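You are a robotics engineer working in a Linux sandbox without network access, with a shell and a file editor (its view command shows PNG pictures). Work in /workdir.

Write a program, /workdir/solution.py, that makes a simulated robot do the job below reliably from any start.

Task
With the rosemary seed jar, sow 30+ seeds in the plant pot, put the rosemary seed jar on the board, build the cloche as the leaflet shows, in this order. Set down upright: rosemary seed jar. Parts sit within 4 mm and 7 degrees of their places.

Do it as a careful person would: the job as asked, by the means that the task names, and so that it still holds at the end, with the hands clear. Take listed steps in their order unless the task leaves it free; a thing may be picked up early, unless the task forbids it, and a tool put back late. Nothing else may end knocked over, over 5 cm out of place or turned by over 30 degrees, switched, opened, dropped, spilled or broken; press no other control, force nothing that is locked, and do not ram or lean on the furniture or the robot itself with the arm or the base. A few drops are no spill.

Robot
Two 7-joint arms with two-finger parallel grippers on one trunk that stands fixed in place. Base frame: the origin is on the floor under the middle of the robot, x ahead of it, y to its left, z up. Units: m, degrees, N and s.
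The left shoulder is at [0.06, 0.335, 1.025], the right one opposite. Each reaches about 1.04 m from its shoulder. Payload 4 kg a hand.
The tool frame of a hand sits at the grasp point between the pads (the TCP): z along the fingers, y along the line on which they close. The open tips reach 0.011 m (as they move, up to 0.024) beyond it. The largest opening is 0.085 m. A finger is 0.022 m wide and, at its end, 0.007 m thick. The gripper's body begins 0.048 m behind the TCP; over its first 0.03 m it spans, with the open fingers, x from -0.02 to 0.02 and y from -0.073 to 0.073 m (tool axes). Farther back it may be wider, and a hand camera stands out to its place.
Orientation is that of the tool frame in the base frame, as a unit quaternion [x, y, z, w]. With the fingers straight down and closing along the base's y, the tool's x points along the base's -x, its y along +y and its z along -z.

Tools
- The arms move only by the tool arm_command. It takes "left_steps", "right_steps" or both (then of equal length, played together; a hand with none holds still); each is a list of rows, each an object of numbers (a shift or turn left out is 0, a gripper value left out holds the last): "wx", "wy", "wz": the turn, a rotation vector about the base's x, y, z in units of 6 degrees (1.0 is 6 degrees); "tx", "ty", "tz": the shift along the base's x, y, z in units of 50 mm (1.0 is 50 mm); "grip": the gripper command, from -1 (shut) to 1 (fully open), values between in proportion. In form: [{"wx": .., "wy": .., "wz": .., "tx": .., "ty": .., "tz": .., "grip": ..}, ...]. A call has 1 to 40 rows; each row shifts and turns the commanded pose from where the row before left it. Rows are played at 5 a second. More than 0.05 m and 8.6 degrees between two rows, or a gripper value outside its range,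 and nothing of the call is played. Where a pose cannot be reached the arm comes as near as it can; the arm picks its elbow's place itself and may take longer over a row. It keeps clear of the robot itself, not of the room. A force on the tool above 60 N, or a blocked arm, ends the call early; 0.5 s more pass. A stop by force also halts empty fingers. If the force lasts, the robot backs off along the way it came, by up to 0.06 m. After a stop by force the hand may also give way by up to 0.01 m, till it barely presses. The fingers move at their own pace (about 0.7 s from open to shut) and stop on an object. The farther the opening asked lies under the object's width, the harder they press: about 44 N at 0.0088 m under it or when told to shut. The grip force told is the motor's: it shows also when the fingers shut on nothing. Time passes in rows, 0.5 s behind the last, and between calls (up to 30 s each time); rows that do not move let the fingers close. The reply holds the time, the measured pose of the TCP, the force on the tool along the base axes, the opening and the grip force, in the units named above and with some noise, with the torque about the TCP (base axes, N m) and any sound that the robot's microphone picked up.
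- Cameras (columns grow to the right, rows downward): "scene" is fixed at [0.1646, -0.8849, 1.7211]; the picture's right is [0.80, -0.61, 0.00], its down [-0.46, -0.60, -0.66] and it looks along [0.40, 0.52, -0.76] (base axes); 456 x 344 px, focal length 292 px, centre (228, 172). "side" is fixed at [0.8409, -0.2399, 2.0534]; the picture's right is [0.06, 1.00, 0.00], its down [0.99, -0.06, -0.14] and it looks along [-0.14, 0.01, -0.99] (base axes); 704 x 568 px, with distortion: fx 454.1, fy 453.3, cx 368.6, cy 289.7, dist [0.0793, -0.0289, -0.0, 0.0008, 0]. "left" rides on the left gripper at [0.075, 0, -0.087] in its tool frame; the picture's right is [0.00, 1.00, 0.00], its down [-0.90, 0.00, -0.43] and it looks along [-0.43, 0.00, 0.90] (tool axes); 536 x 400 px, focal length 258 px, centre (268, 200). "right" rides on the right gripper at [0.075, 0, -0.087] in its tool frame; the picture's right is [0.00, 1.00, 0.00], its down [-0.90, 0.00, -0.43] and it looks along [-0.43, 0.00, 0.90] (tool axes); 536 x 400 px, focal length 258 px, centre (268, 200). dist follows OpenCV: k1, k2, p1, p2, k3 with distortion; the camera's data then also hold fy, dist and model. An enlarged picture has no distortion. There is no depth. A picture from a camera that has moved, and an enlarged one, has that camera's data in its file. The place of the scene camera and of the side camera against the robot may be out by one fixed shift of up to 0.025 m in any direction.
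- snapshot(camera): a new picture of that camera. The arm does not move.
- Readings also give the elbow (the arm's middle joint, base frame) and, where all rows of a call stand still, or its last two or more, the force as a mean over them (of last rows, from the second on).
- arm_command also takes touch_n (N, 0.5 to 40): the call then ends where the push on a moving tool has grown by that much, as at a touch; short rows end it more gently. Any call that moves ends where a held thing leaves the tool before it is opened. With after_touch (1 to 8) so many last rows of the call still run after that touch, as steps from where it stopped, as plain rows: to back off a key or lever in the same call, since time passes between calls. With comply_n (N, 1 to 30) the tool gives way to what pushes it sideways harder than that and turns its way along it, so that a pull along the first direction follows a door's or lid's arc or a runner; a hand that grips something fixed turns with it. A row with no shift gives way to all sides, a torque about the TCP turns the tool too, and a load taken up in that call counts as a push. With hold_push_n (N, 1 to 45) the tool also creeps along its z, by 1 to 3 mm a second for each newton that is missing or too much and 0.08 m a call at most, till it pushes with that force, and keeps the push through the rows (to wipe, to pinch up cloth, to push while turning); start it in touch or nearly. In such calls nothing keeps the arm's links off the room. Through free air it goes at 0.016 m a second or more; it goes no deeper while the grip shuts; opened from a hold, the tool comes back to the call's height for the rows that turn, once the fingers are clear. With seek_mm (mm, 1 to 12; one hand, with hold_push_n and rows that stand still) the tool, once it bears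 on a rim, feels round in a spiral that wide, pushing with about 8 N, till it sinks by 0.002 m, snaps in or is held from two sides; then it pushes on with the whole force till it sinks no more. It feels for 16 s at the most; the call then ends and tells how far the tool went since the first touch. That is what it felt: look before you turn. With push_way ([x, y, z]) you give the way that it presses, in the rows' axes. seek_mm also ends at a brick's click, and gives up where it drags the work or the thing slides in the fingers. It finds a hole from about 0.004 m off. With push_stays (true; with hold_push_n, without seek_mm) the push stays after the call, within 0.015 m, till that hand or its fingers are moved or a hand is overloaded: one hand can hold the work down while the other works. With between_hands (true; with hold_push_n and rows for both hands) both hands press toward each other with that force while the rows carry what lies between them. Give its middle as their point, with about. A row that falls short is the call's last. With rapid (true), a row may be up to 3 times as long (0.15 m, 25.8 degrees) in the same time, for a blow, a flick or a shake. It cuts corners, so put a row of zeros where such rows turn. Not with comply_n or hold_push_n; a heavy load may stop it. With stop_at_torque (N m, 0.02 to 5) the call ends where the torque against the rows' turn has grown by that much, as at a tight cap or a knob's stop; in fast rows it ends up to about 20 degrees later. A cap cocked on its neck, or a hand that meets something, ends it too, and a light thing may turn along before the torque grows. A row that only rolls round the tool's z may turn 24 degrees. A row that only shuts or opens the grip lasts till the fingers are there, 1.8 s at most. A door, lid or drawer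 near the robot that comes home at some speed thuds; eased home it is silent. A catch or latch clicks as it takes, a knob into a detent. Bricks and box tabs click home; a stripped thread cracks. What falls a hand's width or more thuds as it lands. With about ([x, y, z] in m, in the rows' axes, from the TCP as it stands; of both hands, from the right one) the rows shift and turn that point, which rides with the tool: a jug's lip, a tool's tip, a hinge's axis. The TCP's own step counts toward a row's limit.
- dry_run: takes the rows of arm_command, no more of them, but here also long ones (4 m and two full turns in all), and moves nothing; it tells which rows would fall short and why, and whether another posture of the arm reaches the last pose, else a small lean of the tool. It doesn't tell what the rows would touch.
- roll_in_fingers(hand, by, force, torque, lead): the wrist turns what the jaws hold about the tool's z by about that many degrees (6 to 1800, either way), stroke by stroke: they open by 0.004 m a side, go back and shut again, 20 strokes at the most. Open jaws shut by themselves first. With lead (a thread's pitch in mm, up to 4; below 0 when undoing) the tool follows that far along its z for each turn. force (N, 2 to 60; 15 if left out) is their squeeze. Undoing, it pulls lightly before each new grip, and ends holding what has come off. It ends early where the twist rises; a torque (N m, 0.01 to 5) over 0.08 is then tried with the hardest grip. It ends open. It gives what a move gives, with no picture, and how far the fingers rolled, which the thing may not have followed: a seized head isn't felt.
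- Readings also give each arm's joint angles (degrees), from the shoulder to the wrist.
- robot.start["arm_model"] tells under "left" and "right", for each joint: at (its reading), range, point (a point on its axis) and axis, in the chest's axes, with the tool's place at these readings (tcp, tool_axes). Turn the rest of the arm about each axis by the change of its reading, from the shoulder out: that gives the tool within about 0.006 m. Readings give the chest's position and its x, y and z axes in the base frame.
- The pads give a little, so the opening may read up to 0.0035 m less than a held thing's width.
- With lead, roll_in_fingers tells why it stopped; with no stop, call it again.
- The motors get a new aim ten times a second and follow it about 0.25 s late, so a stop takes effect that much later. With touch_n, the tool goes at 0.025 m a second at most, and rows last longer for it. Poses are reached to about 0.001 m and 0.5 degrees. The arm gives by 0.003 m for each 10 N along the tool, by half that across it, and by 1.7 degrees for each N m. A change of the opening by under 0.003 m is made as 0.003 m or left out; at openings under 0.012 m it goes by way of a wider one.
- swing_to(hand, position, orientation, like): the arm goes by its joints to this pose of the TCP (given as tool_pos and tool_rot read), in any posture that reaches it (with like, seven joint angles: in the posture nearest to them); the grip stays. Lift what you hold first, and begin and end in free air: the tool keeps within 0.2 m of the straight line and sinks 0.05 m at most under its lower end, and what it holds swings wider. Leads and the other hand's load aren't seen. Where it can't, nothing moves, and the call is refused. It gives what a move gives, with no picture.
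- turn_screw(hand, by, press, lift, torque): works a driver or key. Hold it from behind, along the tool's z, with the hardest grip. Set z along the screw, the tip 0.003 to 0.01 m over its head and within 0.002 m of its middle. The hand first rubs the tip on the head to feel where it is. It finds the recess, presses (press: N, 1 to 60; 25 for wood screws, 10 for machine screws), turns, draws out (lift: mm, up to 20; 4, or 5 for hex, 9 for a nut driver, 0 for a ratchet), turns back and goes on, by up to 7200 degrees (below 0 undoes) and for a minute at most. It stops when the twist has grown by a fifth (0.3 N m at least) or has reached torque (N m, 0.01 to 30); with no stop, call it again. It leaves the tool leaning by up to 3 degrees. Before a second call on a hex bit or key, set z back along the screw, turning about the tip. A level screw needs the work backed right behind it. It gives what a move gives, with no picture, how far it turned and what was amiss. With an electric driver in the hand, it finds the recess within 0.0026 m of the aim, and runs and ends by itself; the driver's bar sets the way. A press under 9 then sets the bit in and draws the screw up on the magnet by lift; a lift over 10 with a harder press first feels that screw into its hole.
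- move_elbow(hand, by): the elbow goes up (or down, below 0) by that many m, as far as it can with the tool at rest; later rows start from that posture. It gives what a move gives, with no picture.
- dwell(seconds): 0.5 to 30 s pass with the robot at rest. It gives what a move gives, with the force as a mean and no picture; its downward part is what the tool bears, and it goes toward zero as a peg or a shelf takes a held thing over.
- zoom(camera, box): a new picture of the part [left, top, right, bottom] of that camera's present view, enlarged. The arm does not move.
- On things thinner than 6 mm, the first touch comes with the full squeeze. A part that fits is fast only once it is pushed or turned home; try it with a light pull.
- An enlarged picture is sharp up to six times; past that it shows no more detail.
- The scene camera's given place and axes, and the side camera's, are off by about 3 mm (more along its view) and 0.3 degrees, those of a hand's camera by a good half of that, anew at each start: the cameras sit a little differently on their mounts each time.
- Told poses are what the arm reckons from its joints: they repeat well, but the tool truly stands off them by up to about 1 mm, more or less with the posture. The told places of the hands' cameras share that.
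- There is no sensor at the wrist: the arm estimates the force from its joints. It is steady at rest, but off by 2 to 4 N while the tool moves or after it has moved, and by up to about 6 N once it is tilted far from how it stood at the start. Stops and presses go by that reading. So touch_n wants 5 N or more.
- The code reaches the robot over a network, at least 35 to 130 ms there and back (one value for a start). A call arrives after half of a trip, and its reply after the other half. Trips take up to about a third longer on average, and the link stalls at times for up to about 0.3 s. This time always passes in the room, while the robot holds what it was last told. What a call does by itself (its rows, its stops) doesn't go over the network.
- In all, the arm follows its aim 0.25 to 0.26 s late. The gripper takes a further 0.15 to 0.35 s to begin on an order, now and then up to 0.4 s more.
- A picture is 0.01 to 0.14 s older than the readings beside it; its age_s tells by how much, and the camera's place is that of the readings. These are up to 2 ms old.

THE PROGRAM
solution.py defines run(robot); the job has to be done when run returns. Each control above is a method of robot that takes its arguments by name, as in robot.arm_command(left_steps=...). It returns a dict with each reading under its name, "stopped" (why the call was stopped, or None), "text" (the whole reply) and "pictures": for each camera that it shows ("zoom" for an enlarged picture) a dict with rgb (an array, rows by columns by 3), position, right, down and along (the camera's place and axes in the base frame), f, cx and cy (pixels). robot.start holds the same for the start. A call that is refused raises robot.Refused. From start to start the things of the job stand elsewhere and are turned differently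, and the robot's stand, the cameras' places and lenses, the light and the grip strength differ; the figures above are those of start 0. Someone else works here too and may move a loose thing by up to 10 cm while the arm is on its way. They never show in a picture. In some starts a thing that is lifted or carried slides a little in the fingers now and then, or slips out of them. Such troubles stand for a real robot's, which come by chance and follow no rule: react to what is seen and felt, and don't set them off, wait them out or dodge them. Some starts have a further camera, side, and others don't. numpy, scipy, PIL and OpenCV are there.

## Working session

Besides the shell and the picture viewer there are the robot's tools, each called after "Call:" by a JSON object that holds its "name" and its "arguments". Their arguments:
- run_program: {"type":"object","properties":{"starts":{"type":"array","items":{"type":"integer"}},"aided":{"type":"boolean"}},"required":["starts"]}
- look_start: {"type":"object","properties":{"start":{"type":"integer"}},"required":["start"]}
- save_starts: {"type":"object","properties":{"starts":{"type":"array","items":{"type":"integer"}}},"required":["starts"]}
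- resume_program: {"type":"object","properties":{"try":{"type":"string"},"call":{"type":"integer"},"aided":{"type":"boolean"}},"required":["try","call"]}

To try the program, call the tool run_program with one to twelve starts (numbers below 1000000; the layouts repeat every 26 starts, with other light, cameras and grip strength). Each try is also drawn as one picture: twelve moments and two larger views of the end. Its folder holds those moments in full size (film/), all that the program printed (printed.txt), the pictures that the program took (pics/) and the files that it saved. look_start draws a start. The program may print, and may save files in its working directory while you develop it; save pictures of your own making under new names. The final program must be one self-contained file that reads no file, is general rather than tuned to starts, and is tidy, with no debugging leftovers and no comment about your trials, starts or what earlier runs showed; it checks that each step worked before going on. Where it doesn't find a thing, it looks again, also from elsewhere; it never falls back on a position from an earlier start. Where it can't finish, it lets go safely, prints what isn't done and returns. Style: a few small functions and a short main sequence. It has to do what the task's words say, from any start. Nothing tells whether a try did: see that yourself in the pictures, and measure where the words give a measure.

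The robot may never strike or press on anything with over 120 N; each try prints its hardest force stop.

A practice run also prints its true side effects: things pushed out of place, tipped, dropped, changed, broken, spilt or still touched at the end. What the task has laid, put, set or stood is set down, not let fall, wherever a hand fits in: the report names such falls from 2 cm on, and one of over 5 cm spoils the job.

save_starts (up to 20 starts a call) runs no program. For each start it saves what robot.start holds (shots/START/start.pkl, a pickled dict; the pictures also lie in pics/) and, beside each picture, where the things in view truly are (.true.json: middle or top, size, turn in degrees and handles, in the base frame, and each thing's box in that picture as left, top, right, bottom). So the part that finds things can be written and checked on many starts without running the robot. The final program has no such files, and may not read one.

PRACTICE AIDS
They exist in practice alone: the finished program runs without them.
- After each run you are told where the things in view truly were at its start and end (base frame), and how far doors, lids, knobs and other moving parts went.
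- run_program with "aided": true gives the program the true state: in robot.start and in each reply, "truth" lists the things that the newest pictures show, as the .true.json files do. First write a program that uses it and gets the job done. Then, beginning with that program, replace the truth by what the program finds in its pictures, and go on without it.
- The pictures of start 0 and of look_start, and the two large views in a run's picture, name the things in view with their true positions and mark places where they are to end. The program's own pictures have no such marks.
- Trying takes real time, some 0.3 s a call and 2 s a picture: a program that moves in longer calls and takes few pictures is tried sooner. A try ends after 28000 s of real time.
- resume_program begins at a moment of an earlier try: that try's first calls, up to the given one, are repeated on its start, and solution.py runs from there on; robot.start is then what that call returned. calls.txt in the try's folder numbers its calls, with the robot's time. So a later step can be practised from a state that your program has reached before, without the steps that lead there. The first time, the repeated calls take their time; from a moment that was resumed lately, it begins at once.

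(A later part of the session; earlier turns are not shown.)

View /workdir/w/m.png

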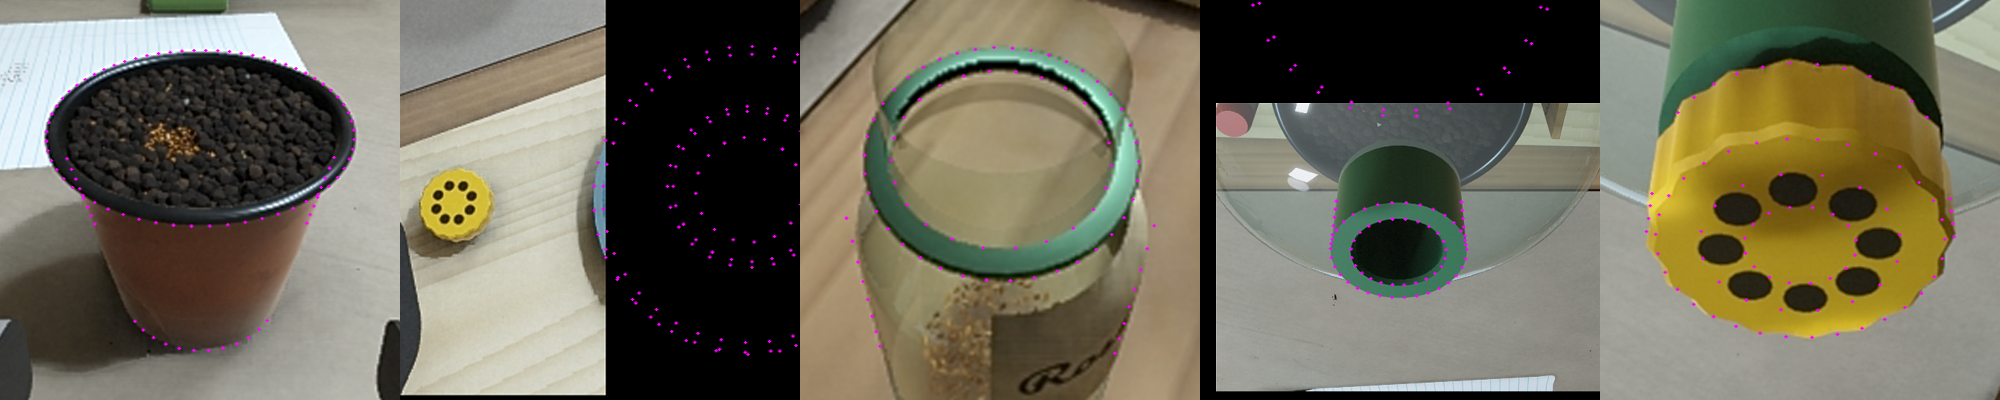

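```bash
cd /workdir && ls && cat build.sh && cat src/a_base.py src/b_arm.py
```

```text
build.sh
lib0.py
meas.py
mont.py
pics
runs
shots
show.sh
solution.py
src
start0
t.py
tools_list.py
w
cd /workdir; cat src/a_base.py src/b_arm.py src/d_paths.py src/x_aided.py > solution.py; cat >> solution.py
"""Sow rosemary from its jar, put the jar on the board and build the cloche."""
import itertools
from collections import namedtuple

import cv2
import numpy as np
from scipy.ndimage import gaussian_filter, map_coordinates
from scipy.spatial.transform import Rotation as Rot

X, Y, Z = np.eye(3)
TABLE, MAT, BOARD = 0.800, 0.803, 0.808
HIGH = 1.16
SOCKET_RADIUS, SOCKET_TOP, DISH_FLOOR, POT_SEAT, PLUG_SEAT = 0.0585, 0.031, 0.007, 0.027, 0.174
RODS, ROD_OFFSET = ('stake', 'thermometer'), 0.047

# Each thing as a stack of upright cylinders: radius and top above its foot.
SHAPES = {
    'dish': [(0.084, 0.022), (0.044, 0.037)],
    'pot': [(0.051, 0.085)],
    'jar': [(0.020, 0.086)],
    'dome': [(0.076, 0.125), (0.062, 0.148), (0.042, 0.160), (0.020, 0.186)],
    'plug': [(0.019, 0.025)],
    'stake': [(0.012, 0.115)],
    'thermometer': [(0.010, 0.115)],
    'holder': [(0.026, 0.030)],
}

# How each thing is held: the point of its axis `height` above its foot lies on the pads, `reach` beyond the TCP.
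Grip = namedtuple('Grip', 'height reach leans roll opening squeeze width standoff')
GRIPS = {
    'jar': Grip(0.048, 0.0, (70,), 180, 0.085, 0.034, 0.040, 0.09),
    'pot': Grip(0.0366, 0.004, (70,), 180, 0.085, 0.0765, 0.078, 0.11),
    'stake': Grip(0.114, 0.0115, (20, 35, 50), 0, 0.035, 0.0, 0.003, 0.07),
    'thermometer': Grip(0.114, 0.0115, (20, 35, 50), 0, 0.035, 0.0, 0.014, 0.07),
    'dome': Grip(0.176, 0.011, (20, 32, 45), 0, 0.070, 0.028, 0.038, 0.07),
    'plug': Grip(0.023, 0.015, (15, 28, 40), 0, 0.055, 0.028, 0.038, 0.08),
}


class Trouble(Exception):
    """A step could not be done."""


def heading(yaw):
    return np.array([np.cos(np.radians(yaw)), np.sin(np.radians(yaw)), 0.0])


def at_height(p, z):
    return np.array([p[0], p[1], z])


def apart(a, b):
    return float(np.hypot(a[0] - b[0], a[1] - b[1]))


def attitude(yaw, lean, roll=0.0):
    """Fingers `lean` degrees ahead of straight down; roll 0 has the camera below, 180 on top."""
    return Rot.from_euler('ZYZ', [yaw, 180 - lean, roll], degrees=True)


# ---------------------------------------------------------------- the arms

def hand_balls(opening):
    """The hand as balls in its tool frame: x, y, z and radius."""
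    knuckle = 0.047 + 0.13 * opening
    finger = [(0, opening / 2 + 0.001, 0.006, 0.012), (0, opening / 2 + 0.005, -0.025, 0.016),
              (0, 0.030 + 0.33 * opening, -0.050, 0.020), (0, knuckle, -0.080, 0.020), (0.060, 0.022, -0.156, 0.028)]
    body = [(0.082, 0, -0.100, 0.024), (-0.038, 0, -0.104, 0.025), (0, 0, -0.072, 0.025), (0, 0, -0.115, 0.040)]
    wrist = [(0, 0, z, 0.046) for z in np.arange(-0.15, -0.32, -0.04)]
    return np.vstack([finger, np.array(finger) * [1, -1, 1, 1], body, wrist])


class Arm:
    """One arm: its readings, its moves and a model of its joints."""

    def __init__(self, robot, hand):
        self.robot, self.hand, self.reply = robot, hand, robot.start
        self.side = 1 if hand == 'left' else -1
        model = robot.start['arm_model'][hand]
        axes, chest = np.array(robot.start['chest axes']), np.array(robot.start['chest position'])
        self.zero, self.limits = np.radians(model['at']), np.radians(model['range'])
        self.points = np.vstack([model['point'], model['tcp']]) @ axes + chest
        self.axes = np.array(model['axis']) @ axes
        self.axes /= np.linalg.norm(self.axes, axis=1, keepdims=True)
        self.tool = Rot.from_matrix((np.array(model['tool_axes']) @ axes).T).as_matrix()
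        self.aim = self.pos, self.rot

    def read(self, name):
        return np.array(self.reply[f'{self.hand}_{name}'])

    @property
    def pos(self):
        return self.read('tool_pos')

    @property
    def rot(self):
        return Rot.from_quat(self.read('tool_rot'))

    @property
    def joints(self):
        return np.radians(self.read('joint angles'))

    def chain(self, q):
        """Joint points with the TCP, joint axes and tool rotation, for many postures at once."""
        turn, shift = np.tile(np.eye(3), (len(q), 1, 1)), np.zeros((len(q), 3))
        points, axes = [], []
        for i in range(7):
            points.append(turn @ self.points[i] + shift)
            axes.append(turn @ self.axes[i])
            turn = turn @ Rot.from_rotvec(np.outer(q[:, i] - self.zero[i], self.axes[i])).as_matrix()
            shift = points[-1] - turn @ self.points[i]
        points.append(turn @ self.points[7] + shift)
        return np.stack(points, 1), np.stack(axes, 1), turn @ self.tool

    def solve(self, q, pos, rot, rounds):
        """Least joint motion from q toward the poses; gives the postures and how far they miss."""
        for _ in range(rounds):
            points, axes, tool = self.chain(q)
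            twist = Rot.from_matrix(rot.as_matrix() @ tool.transpose(0, 2, 1)).as_rotvec()
            miss = np.hstack([pos - points[:, 7], twist])
            jac = np.concatenate([np.cross(axes, points[:, 7:] - points[:, :7]), axes], 2)
            step = (jac @ np.linalg.solve(jac.transpose(0, 2, 1) @ jac + 2e-4 * np.eye(6), miss[..., None]))[..., 0]
            step /= np.maximum(1, np.abs(step).max(1, keepdims=True) / 0.4)
            q = np.clip(q + step, *self.limits.T)
        return q, np.linalg.norm(miss * [1, 1, 1, 0.2, 0.2, 0.2], axis=1)

    def balls(self, q, hand):
        """Centres and radii of balls that cover the hand and the arm."""
        points, _, tool = self.chain(q)
        forearm = points[:, 3:4] + np.linspace(0, 1, 7)[:, None] * (points[:, 5:6] - points[:, 3:4])
        centres = np.hstack([points[:, 7:] + hand[:, :3] @ tool.transpose(0, 2, 1), forearm])
        return centres, np.r_[hand[:, 3], [0.06] * 7]

    def send(self, rows, **options):
        """Plays rows; after a stop the robot aims at where the tool is, and so does this arm."""
        for first in range(0, len(rows), 40):
            self.reply = self.robot.arm_command(**{self.hand + '_steps': rows[first:first + 40]}, **options)
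            if self.reply['stopped']:
                self.aim = self.pos, self.rot
                break
        return self.reply['stopped']

    def follow(self, poses, step=0.03, turn=6.0, **options):
        """Straight lines through the poses; gives the reason if the call was stopped."""
        rows = []
        for pos, rot in poses:
            shift, twist = pos - self.aim[0], (rot * self.aim[1].inv()).as_rotvec(degrees=True)
            count = int(max(1, np.ceil(np.linalg.norm(shift) / step), np.ceil(np.linalg.norm(twist) / turn)))
            values = np.r_[shift / 0.05, twist / 6] / count
            rows += [dict(zip(('tx', 'ty', 'tz', 'wx', 'wy', 'wz'), values.tolist()))] * count
            self.aim = pos, rot
        return self.send(rows, **options)

    def move(self, pos, rot=None, **options):
        return self.follow([(pos, self.aim[1] if rot is None else rot)], **options)

    def shift(self, by, **options):
        return self.move(self.aim[0] + by, **options)

    def grip(self, opening):
        self.send([{'grip': float(np.clip(opening / 0.0425 - 1, -1, 1))}])
        return float(self.read('width'))

    def wait(self, seconds):
        self.reply = self.robot.dwell(seconds=seconds)

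    def swing(self, pos, rot, posture):
        self.reply = self.robot.swing_to(hand=self.hand, position=pos.tolist(), orientation=rot.as_quat().tolist(),
                                         like=np.degrees(posture).tolist())
        self.aim = self.pos, self.rot


# ---------------------------------------------------------------- choosing a way

Leg = namedtuple('Leg', 'paths cylinders opening')


def clearance(centres, radii, cylinders):
    """Each ball's gap to the nearest of the cylinders (x, y, radius, top) or to the table."""
    sideways = np.linalg.norm(centres[..., None, :2] - cylinders[:, :2], axis=-1) - cylinders[:, 2]
    above = centres[..., None, 2] - cylinders[:, 3]
    gaps = np.hypot(np.maximum(sideways, 0), np.maximum(above, 0)).min(-1)
    return np.minimum(gaps, centres[..., 2] - BOARD + 0.02) - radii


def posture_costs(arm, q, miss, leg):
    """Costs for lack of room, of joint travel, of wrist bend and of reach; 10 is too much."""
    def lack(value, wanted):
        return 10 * np.maximum(0, 1 - value / wanted) ** 3
    spare = np.degrees(np.minimum(q - arm.limits[:, 0], arm.limits[:, 1] - q)).min(1)
    gaps = clearance(*arm.balls(q, hand_balls(leg.opening)), leg.cylinders)
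    return np.array([lack(gaps, 0.03).sum(1), lack(spare, 30),
                     0.6 * lack(np.degrees(np.abs(q[:, 5])), 40), (miss / 0.003) ** 2])


def path_cost(arm, q, paths, leg):
    """Plays equally long paths from the postures q; gives the cost of each and the last postures."""
    points, _, tool = arm.chain(q)
    pos, rot, costs = points[:, 7], Rot.from_matrix(tool), []
    for poses in zip(*paths):
        shift = np.array([p for p, _ in poses]) - pos
        twist = (Rot.concatenate([r for _, r in poses]) * rot.inv()).as_rotvec()
        count = int(1 + max(np.abs(shift).max() / 0.04, np.abs(twist).max() / 0.2))
        for _ in range(count):
            pos, rot = pos + shift / count, Rot.from_rotvec(twist / count) * rot
            q, miss = arm.solve(q, pos, rot, 3)
            costs.append(posture_costs(arm, q, miss, leg))
    return (np.max(costs, 0) + np.mean(costs, 0)).sum(0), q


def first_postures(arm, pos, rot):
    """Distinct elbow-up postures that reach a pose."""
    wrist = pos - 0.31 * rot.apply(Z) - arm.points[1]
    bearing = np.degrees(np.arctan2(wrist[1], wrist[0]))
    seeds = np.radians([(swivel - bearing, 25, swivel, 90, a, b, c) for swivel in (-35, 0, 35)
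                        for a in (-110, 0, 110) for b in (-60, 60) for c in (-140, -30, 60, 150)])
    q, miss = arm.solve(seeds, pos, rot, 30)
    kept = []
    for posture in q[(miss < 0.001) & (arm.chain(q)[0][:, 3, 2] > 1.2)]:
        if all(np.abs(posture - other).max() > 0.5 for other in kept):
            kept.append(posture)
    return kept


def best_way(arm, legs, swing):
    """Cheapest path of the first leg that also leaves a way through the later legs.

    A leg has alternative paths, the cylinders to keep clear of and the fingers' opening.
    Gives the cost, the posture to begin in and the path.
    """
    starts = [(q, path) for path in legs[0].paths for q in (first_postures(arm, *path[0]) if swing else [arm.joints])]
    if not starts:
        return np.inf, None, None
    q, origin = np.array([posture for posture, _ in starts]), np.arange(len(starts))
    effort = 0.05 * np.abs(q - arm.joints).max(1)
    cost, q = path_cost(arm, q, [path for _, path in starts], legs[0])
    cost += effort
    for leg in legs[1:]:
        kept = np.argsort(cost)[:20]
        repeated = np.repeat(kept, len(leg.paths))
        more, q = path_cost(arm, q[repeated], leg.paths * len(kept), leg)
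        cost, origin = cost[repeated] + more, origin[repeated]
    best = np.argmin(cost)
    return (cost[best], *starts[origin[best]])
```

```bash
cd /workdir && cat src/c_eyes.py src/d_paths.py
```

```text
# ---------------------------------------------------------------- what things look like

def ring(radius, height, count=32, arc=180, thick=0.0, middle=(0, 0)):
    """Outline points of a level circle as rows of place, tangent and the radius of the wire."""
    a = np.radians(arc) * ((np.arange(count) + 0.5) / count * 2 - 1)
    cos, sin, one = np.cos(a), np.sin(a), np.ones(count)
    return np.c_[middle[0] + radius * cos, middle[1] + radius * sin, height * one, -sin, cos, 0 * one, thick * one]


def line(start, end, count=8, thick=0.0):
    way, share = np.subtract(end, start), (np.arange(count) + 0.5) / count
    return np.c_[start + np.outer(share, way), np.tile(way / np.linalg.norm(way), (count, 1)), thick * np.ones(count)]


def flanks(low, high, radii, count=8):
    """The two sides of an upright cylinder or cone."""
    return np.vstack([line(low * Z, high * Z, count, side * np.linspace(*radii, count)) for side in (1, -1)])


def frame(half_x, half_y, height, counts, middle=0.0):
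    corners = [(middle + x * half_x, y * half_y, height) for x, y in ((1, -1), (1, 1), (-1, 1), (-1, -1), (1, -1))]
    return np.vstack([line(a, b, count) for a, b, count in zip(corners, corners[1:], 2 * counts)])


# A look: outline points, patches (colour, weight, points), and whether its x axis is turned to the camera.
Look = namedtuple('Look', 'outline patches round')


def look_of(outline, patches=(), is_round=True):
    return Look(np.vstack(outline), [(colour, weight, points[:, :3]) for colour, weight, points in patches], is_round)


PADS = [line(np.multiply(start, (1, side, 1)), np.multiply(end, (1, side, 1)), count) for side in (1, -1)
        for start, end, count in (((0.011, 0.0441, 0.0082), (0.011, 0.0494, 0.0082), 6),
                                  ((0.011, 0.0441, -0.0255), (0.011, 0.0494, -0.0255), 6),
                                  ((0.011, 0.0442, -0.024), (0.011, 0.0442, 0.008), 10),
                                  ((0.011, 0.0493, -0.024), (0.011, 0.0493, 0.008), 10),
                                  ((0.006, 0.0429, 0.0118), (-0.007, 0.0429, 0.0118), 10),
                                  ((-0.0108, 0.0429, -0.024), (-0.0108, 0.0429, 0.006), 16))]
DISH_RIM = [ring(0.084, 0.022, 40), ring(0.0794, 0.022, 40), ring(0.084, 0.0, 12, 70)]
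ROUND_SOCKET = [ring(0.0082, 0, 24), ring(0.004, 0, 16)]
SLOT = [frame(0.008, 0.012, 0, (8, 6)), frame(0.0019, 0.0064, 0, (8, 3))]
LOOKS = {
    'pads': look_of(PADS, is_round=False),
    'dish': look_of(DISH_RIM + [ring(0.043, 0.037, 24), ring(0.0403, 0.037, 24), ring(0.0288, 0.027, 16)],
                    [('blue', 0.5, ring(0.072, 0.015, 16)), ('blue', -0.5, ring(0.105, 0.01, 12))]),
    'sockets': look_of([part + np.r_[u * SOCKET_RADIUS, 0, SOCKET_TOP, 0, 0, 0, 0]
                        for u, parts in ((1, ROUND_SOCKET), (-1, SLOT)) for part in parts], is_round=False),
    'round socket': look_of(ROUND_SOCKET + [flanks(-0.02, 0, (0.0082, 0.0082), 4)]),
    'slot': look_of(SLOT, is_round=False),
    'pot': look_of([ring(0.048, 0.0825, 64, thick=0.0025), flanks(0.035, 0.07, (0.0388, 0.0434))],
                   [('dark', 0.5, ring(0.025, 0.08, 12))]),
    'jar': look_of([ring(0.0155, 0.070, 40, thick=0.0017), ring(0.0155, 0.070, 24, thick=-0.0017),
                    flanks(0.004, 0.058, (0.02, 0.02))],
                   [('green', 0.5, ring(0.0155, 0.071, 16)), ('green', -0.5, ring(0.024, 0.071, 8))]),
    'dome': look_of([ring(0.019, 0.186), ring(0.0134, 0.186, 24), flanks(0.16, 0.184, (0.019, 0.019), 6),
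                     ring(0.075, 0.003, 24, thick=0.002), ring(0.075, 0.003, 24, thick=-0.002)],
                    [('green', 0.5, ring(0.016, 0.186, 12)), ('green', -0.5, ring(0.035, 0.18, 12))]),
    'plug': look_of([ring(0.0185, 0.025), flanks(0.014, 0.024, (0.0187, 0.0187), 4), ring(0.0187, 0.013, 12, 60)],
                    [('yellow', 0.5, ring(0.016, 0.025, 12)), ('yellow', -0.5, ring(0.034, 0.02, 12))]),
    'holder': look_of([frame(0.02, 0.07, 0.03, (24, 12)), ring(0.0035, 0.03, 10, middle=(0, ROD_OFFSET)),
                       frame(0.0025, 0.0075, 0.03, (4, 2)) - np.r_[0, ROD_OFFSET, 0, 0, 0, 0, 0]], is_round=False),
    'thermometer': look_of([flanks(0.008, 0.066, (0.0028, 0.0028), 12), flanks(0.072, 0.098, (0.007, 0.007), 6),
                            flanks(0.001, 0.005, (0.0009, 0.0024), 6), ring(0.007, 0.07, 8, 70)]),
    'cap': look_of([ring(0.0065, 0.115, 16), flanks(0.075, 0.113, (0.007, 0.007))],
                   [('red', 1.0, ring(0.003, 0.115, 6)), ('red', -1.0, ring(0.016, 0.115, 8))]),
}

# Hue with its tolerance in degrees, and the saturation that counts in full.
COLOURS = {'blue': (200, 35, 0.2), 'green': (150, 55, 0.22), 'yellow': (46, 14, 0.6), 'red': (2, 14, 0.6),
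           'seed': (28, 14, 0.7)}


# ---------------------------------------------------------------- pictures

def ramp(value, low, high):
    return np.clip((value - low) / (high - low), 0, 1)


class View:
    """A picture with its camera, and its maps of edges and colours."""

    def __init__(self, picture, eye):
        self.rgb, self.eye, self.f = picture['rgb'].astype(np.float32), eye, picture['f']
        self.axes = np.array([picture['right'], picture['down'], picture['along']])
        self.centre = np.array([picture['cx'], picture['cy']]) - 0.5
        self.maps = {}

    def local(self, points):
        return (points - self.eye) @ self.axes.T

    def pixels(self, local):
        return self.centre + self.f * local[..., :2] / np.maximum(local[..., 2:], 0.01)

    def edges(self):
        """Edge direction as a doubled angle; its length is near 1 on the crest of any clear edge."""
        smooth = cv2.GaussianBlur(np.sqrt(self.rgb), (0, 0), 1.0)
        dx, dy = (cv2.Scharr(smooth, -1, *order) / 32 for order in ((1, 0), (0, 1)))
        xx, yy, xy = (dx * dx).sum(2), (dy * dy).sum(2), (dx * dy).sum(2)
        floor = 0.02 + 3 * np.percentile(xx + yy, 30)
        return ((xx - yy + 2j * xy) / (cv2.dilate(xx + yy, np.ones((3, 3))) + floor)).astype(np.complex64)

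    def colour(self, name):
        hue, saturation, value = cv2.split(cv2.cvtColor(cv2.blur(self.rgb, (2, 2)) / 255, cv2.COLOR_RGB2HSV))
        if name == 'dark':
            return ramp(value, 0.3, 0.18)
        wanted, tolerance, full = COLOURS[name]
        return (ramp(np.abs((hue - wanted + 180) % 360 - 180), tolerance, tolerance / 2)
                * ramp(saturation, 0.6 * full, full) * ramp(value, 0.04, 0.1))

    def sample(self, name, local, blur=0):
        if (name, blur) not in self.maps:
            sharp = self.maps.setdefault((name, 0), self.maps.get((name, 0)))
            if sharp is None:
                sharp = self.maps[name, 0] = self.edges() if name == 'edges' else self.colour(name)
            self.maps[name, blur] = gaussian_filter(sharp, blur) * (np.sqrt(1 + blur) if name == 'edges' else 1)
        at = self.pixels(local)
        return map_coordinates(self.maps[name, blur], [at[..., 1], at[..., 0]], order=int(blur < 2))


def turns(poses):
    """The rotations of poses, each given as foot, tilt as a level rotation vector, and yaw."""
    return Rot.from_rotvec(poses[:, 3:] * [1, 1, 0], degrees=True) * Rot.from_rotvec(poses[:, 3:] * Z, degrees=True)


def match(view, look, poses, blur=0):
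    """For each pose, the share of the outline that lies on edges, and how well the colours agree."""
    if look.round:
        poses = np.c_[poses[:, :5], np.degrees(np.arctan2(*(view.eye[:2] - poses[:, :2]).T[::-1]))]
    axes, feet = (view.axes @ turns(poses).as_matrix()).transpose(0, 2, 1), view.local(poses[:, None, :3])
    points, wire = look.outline[:, :3] @ axes + feet, look.outline[:, 6:]
    normals = np.cross(points, look.outline[:, 3:6] @ axes)
    distance = np.linalg.norm(normals, axis=-1, keepdims=True) + 1e-9
    points += normals * wire / np.sqrt(np.maximum(distance ** 2 - wire ** 2, 1e-5))
    across = normals[..., 0] - 1j * normals[..., 1]
    outline = (view.sample('edges', points, blur) * across / across.conj()).real.mean(1)
    return outline, sum(weight * view.sample(colour, spots @ axes + feet, blur).mean(1)
                        for colour, weight, spots in look.patches) + 0 * outline


def fit(view, look, pose, reach, firm=0.0):
    """Best pose with its outline share and colour score; a grid search, then differential evolution.

    The rows of reach are the largest changes of the pose in each way; firm is the cost of going that far.
    """
    pose, reach = np.array(pose, float), np.array(reach, float)
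    size = np.radians(np.linalg.norm(look.outline[:, :3], axis=1).max())
    spans, step = np.linalg.norm(reach * [1, 1, 1, size, size, size], axis=1), 0.001
    while np.prod(2 * np.ceil(spans / step) + 1) > 20000:
        step *= 1.2
    counts = np.ceil(spans / step)
    tries = np.array(list(itertools.product(*[np.arange(-n, n + 1) / n for n in counts])))
    blur, random = 0.4 * step * view.f / max(0.1, view.local(pose[:3])[2]), np.random.default_rng(0)
    for shrink in 0.75 ** np.arange(16):
        outline, colour = match(view, look, pose + tries @ reach, min(8, int(blur * shrink)))
        order = np.argsort((firm * tries ** 2).sum(1) - outline - colour)
        elite = tries[order[:40]]
        a, b, c = random.choice(elite, (3, 400))
        tries = np.vstack([elite, a + 0.6 * (b - c) + 0.3 * shrink * random.normal(size=a.shape) / counts]).clip(-1, 1)
    return pose + elite[0] @ reach, outline[order[0]], colour[order[0]]


def ways(level=0.0, up=0.0, tilt=0.0, yaw=0.0):
    """The reach of a fit along the base's axes."""
    sizes = np.array([level, level, up, tilt, tilt, yaw])
    return np.diag(sizes)[sizes > 0]


# ---------------------------------------------------------------- the bench and the ways over it

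YAWS = range(-60, 61, 12)


class Bench:
    """The arms, and where the foot of each thing was last seen."""

    def __init__(self, robot):
        self.robot = robot
        self.arms = [Arm(robot, 'left'), Arm(robot, 'right')]
        self.at = {}
        self.yaw = 0.0

    def cylinders(self, *left_out):
        rows = [(*p[:2], radius, p[2] + top) for name, p in self.at.items() if name not in left_out
                for radius, top in SHAPES.get(name, [])]
        if 'holder' in self.at:
            rows += [(*(self.at['holder'] + s * 0.048 * heading(self.yaw + 90))[:2], 0.028, BOARD + 0.03) for s in (1, -1)]
        x, y = self.at['leaflet'][:2]
        rows += [(x + dx, y - dy, 0.05, 1.07) for dx in (-0.06, 0, 0.06) for dy in (0.05, 0.15, 0.25, 0.35)]
        rows += [(0, 0, 0.05, 2.0)] + [(0.06, y, 0.12, 0.89) for y in (-0.35, -0.12, 0.12, 0.35)]
        return np.array(rows)

    def height_over(self, name, start, end):
        """Lowest height of a thing's foot that clears all that stands between two places."""
        cylinders = self.cylinders(name)
        line = np.linspace(start[:2], end[:2], 40)
        gaps = np.linalg.norm(line[:, None] - cylinders[:, :2], axis=-1).min(0) - cylinders[:, 2]
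        return cylinders[gaps < SHAPES[name][0][0] + 0.02, 3].max(initial=BOARD) + 0.015

    def socket(self, name):
        way = heading(self.yaw) * (1 if name == 'thermometer' else -1)
        return self.at['dish'] + SOCKET_RADIUS * way + SOCKET_TOP * Z

    def seats(self, name):
        """Where a thing's foot may end."""
        if name == 'jar':
            return self.free_spots()
        if name in RODS:
            return [self.socket(name) + (DISH_FLOOR - SOCKET_TOP) * Z]
        base, height = {'pot': ('dish', POT_SEAT), 'dome': ('dish', DISH_FLOOR), 'plug': ('dome', PLUG_SEAT)}[name]
        return [self.at[base] + height * Z]

    def free_spots(self):
        """The places on the board with most room around them."""
        cylinders = self.cylinders('jar')
        spots = np.array([self.at['dish'] + u * heading(self.yaw) + v * heading(self.yaw + 90)
                          for u in np.arange(-0.24, 0.245, 0.015) for v in np.arange(-0.06, 0.065, 0.02)])
        room = (np.linalg.norm(spots[:, None, :2] - cylinders[:, :2], axis=-1) - cylinders[:, 2]).min(1)
        return spots[room > 0.75 * room.max()]


def tcp_for(name, foot, rot):
    return foot + GRIPS[name].height * Z - rot.apply(GRIPS[name].reach * Z)


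def leaving(pos, rot, back):
    """From a pose back along the fingers, then up."""
    away = pos - back * rot.apply(Z)
    return [(pos, rot), (away, rot), (at_height(away, max(away[2] + 0.01, HIGH)), rot)]


def yaws_for(name, yaw):
    """The stake is flat, so the fingers have to be in line with its slot."""
    return [yaw % 180 - 90] if name == 'stake' else YAWS


def fetch_leg(bench, name):
    """From high up to a stand-off, on to the grasp, and up with the thing."""
    grip, foot, paths = GRIPS[name], bench.at[name], []
    lifted = at_height(foot, bench.height_over(name, foot, bench.seats(name)[0]))
    for yaw, lean in itertools.product(yaws_for(name, bench.yaw), grip.leans):
        rot = attitude(yaw, lean, grip.roll)
        paths.append(leaving(tcp_for(name, foot, rot), rot, grip.standoff)[::-1] + [(tcp_for(name, lifted, rot), rot)])
    return Leg(paths, bench.cylinders(name), grip.opening)


def place_leg(bench, name, lean):
    """Across to above the seat, down, and away."""
    grip, paths = GRIPS[name], []
    for yaw, seat in itertools.product(yaws_for(name, bench.yaw), bench.seats(name)):
        rot, above = attitude(yaw, lean, grip.roll), at_height(seat, bench.height_over(name, bench.at[name], seat))
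        paths.append([(tcp_for(name, above, rot), rot)] + leaving(tcp_for(name, seat, rot), rot, 0.07))
    return Leg(paths, bench.cylinders(name, *['pot'] * (name in RODS)), grip.opening)


def pour_leg(bench):
    """The jar's mouth stays over the pot's middle and sinks while the hand rolls, and back."""
    grip, paths = GRIPS['jar'], []
    mouth = attitude(0, grip.leans[0], 180).inv().apply((0.086 - grip.height) * Z)
    for yaw, way in itertools.product(YAWS, (1, -1)):
        path = []
        for roll in np.linspace(0, 160, 11):
            rot = attitude(yaw, np.interp(roll, (0, 90, 160), (grip.leans[0], 76, 93)), 180 + way * roll)
            above = np.interp(roll, (0, 90, 125, 150), (0.15, 0.09, 0.062, 0.052))
            path.append((bench.at['pot'] + (0.085 + above) * Z - rot.apply(mouth), rot))
        paths.append(path + path[-2::-1])
    return Leg(paths, bench.cylinders('jar', 'pot'), grip.width)
```

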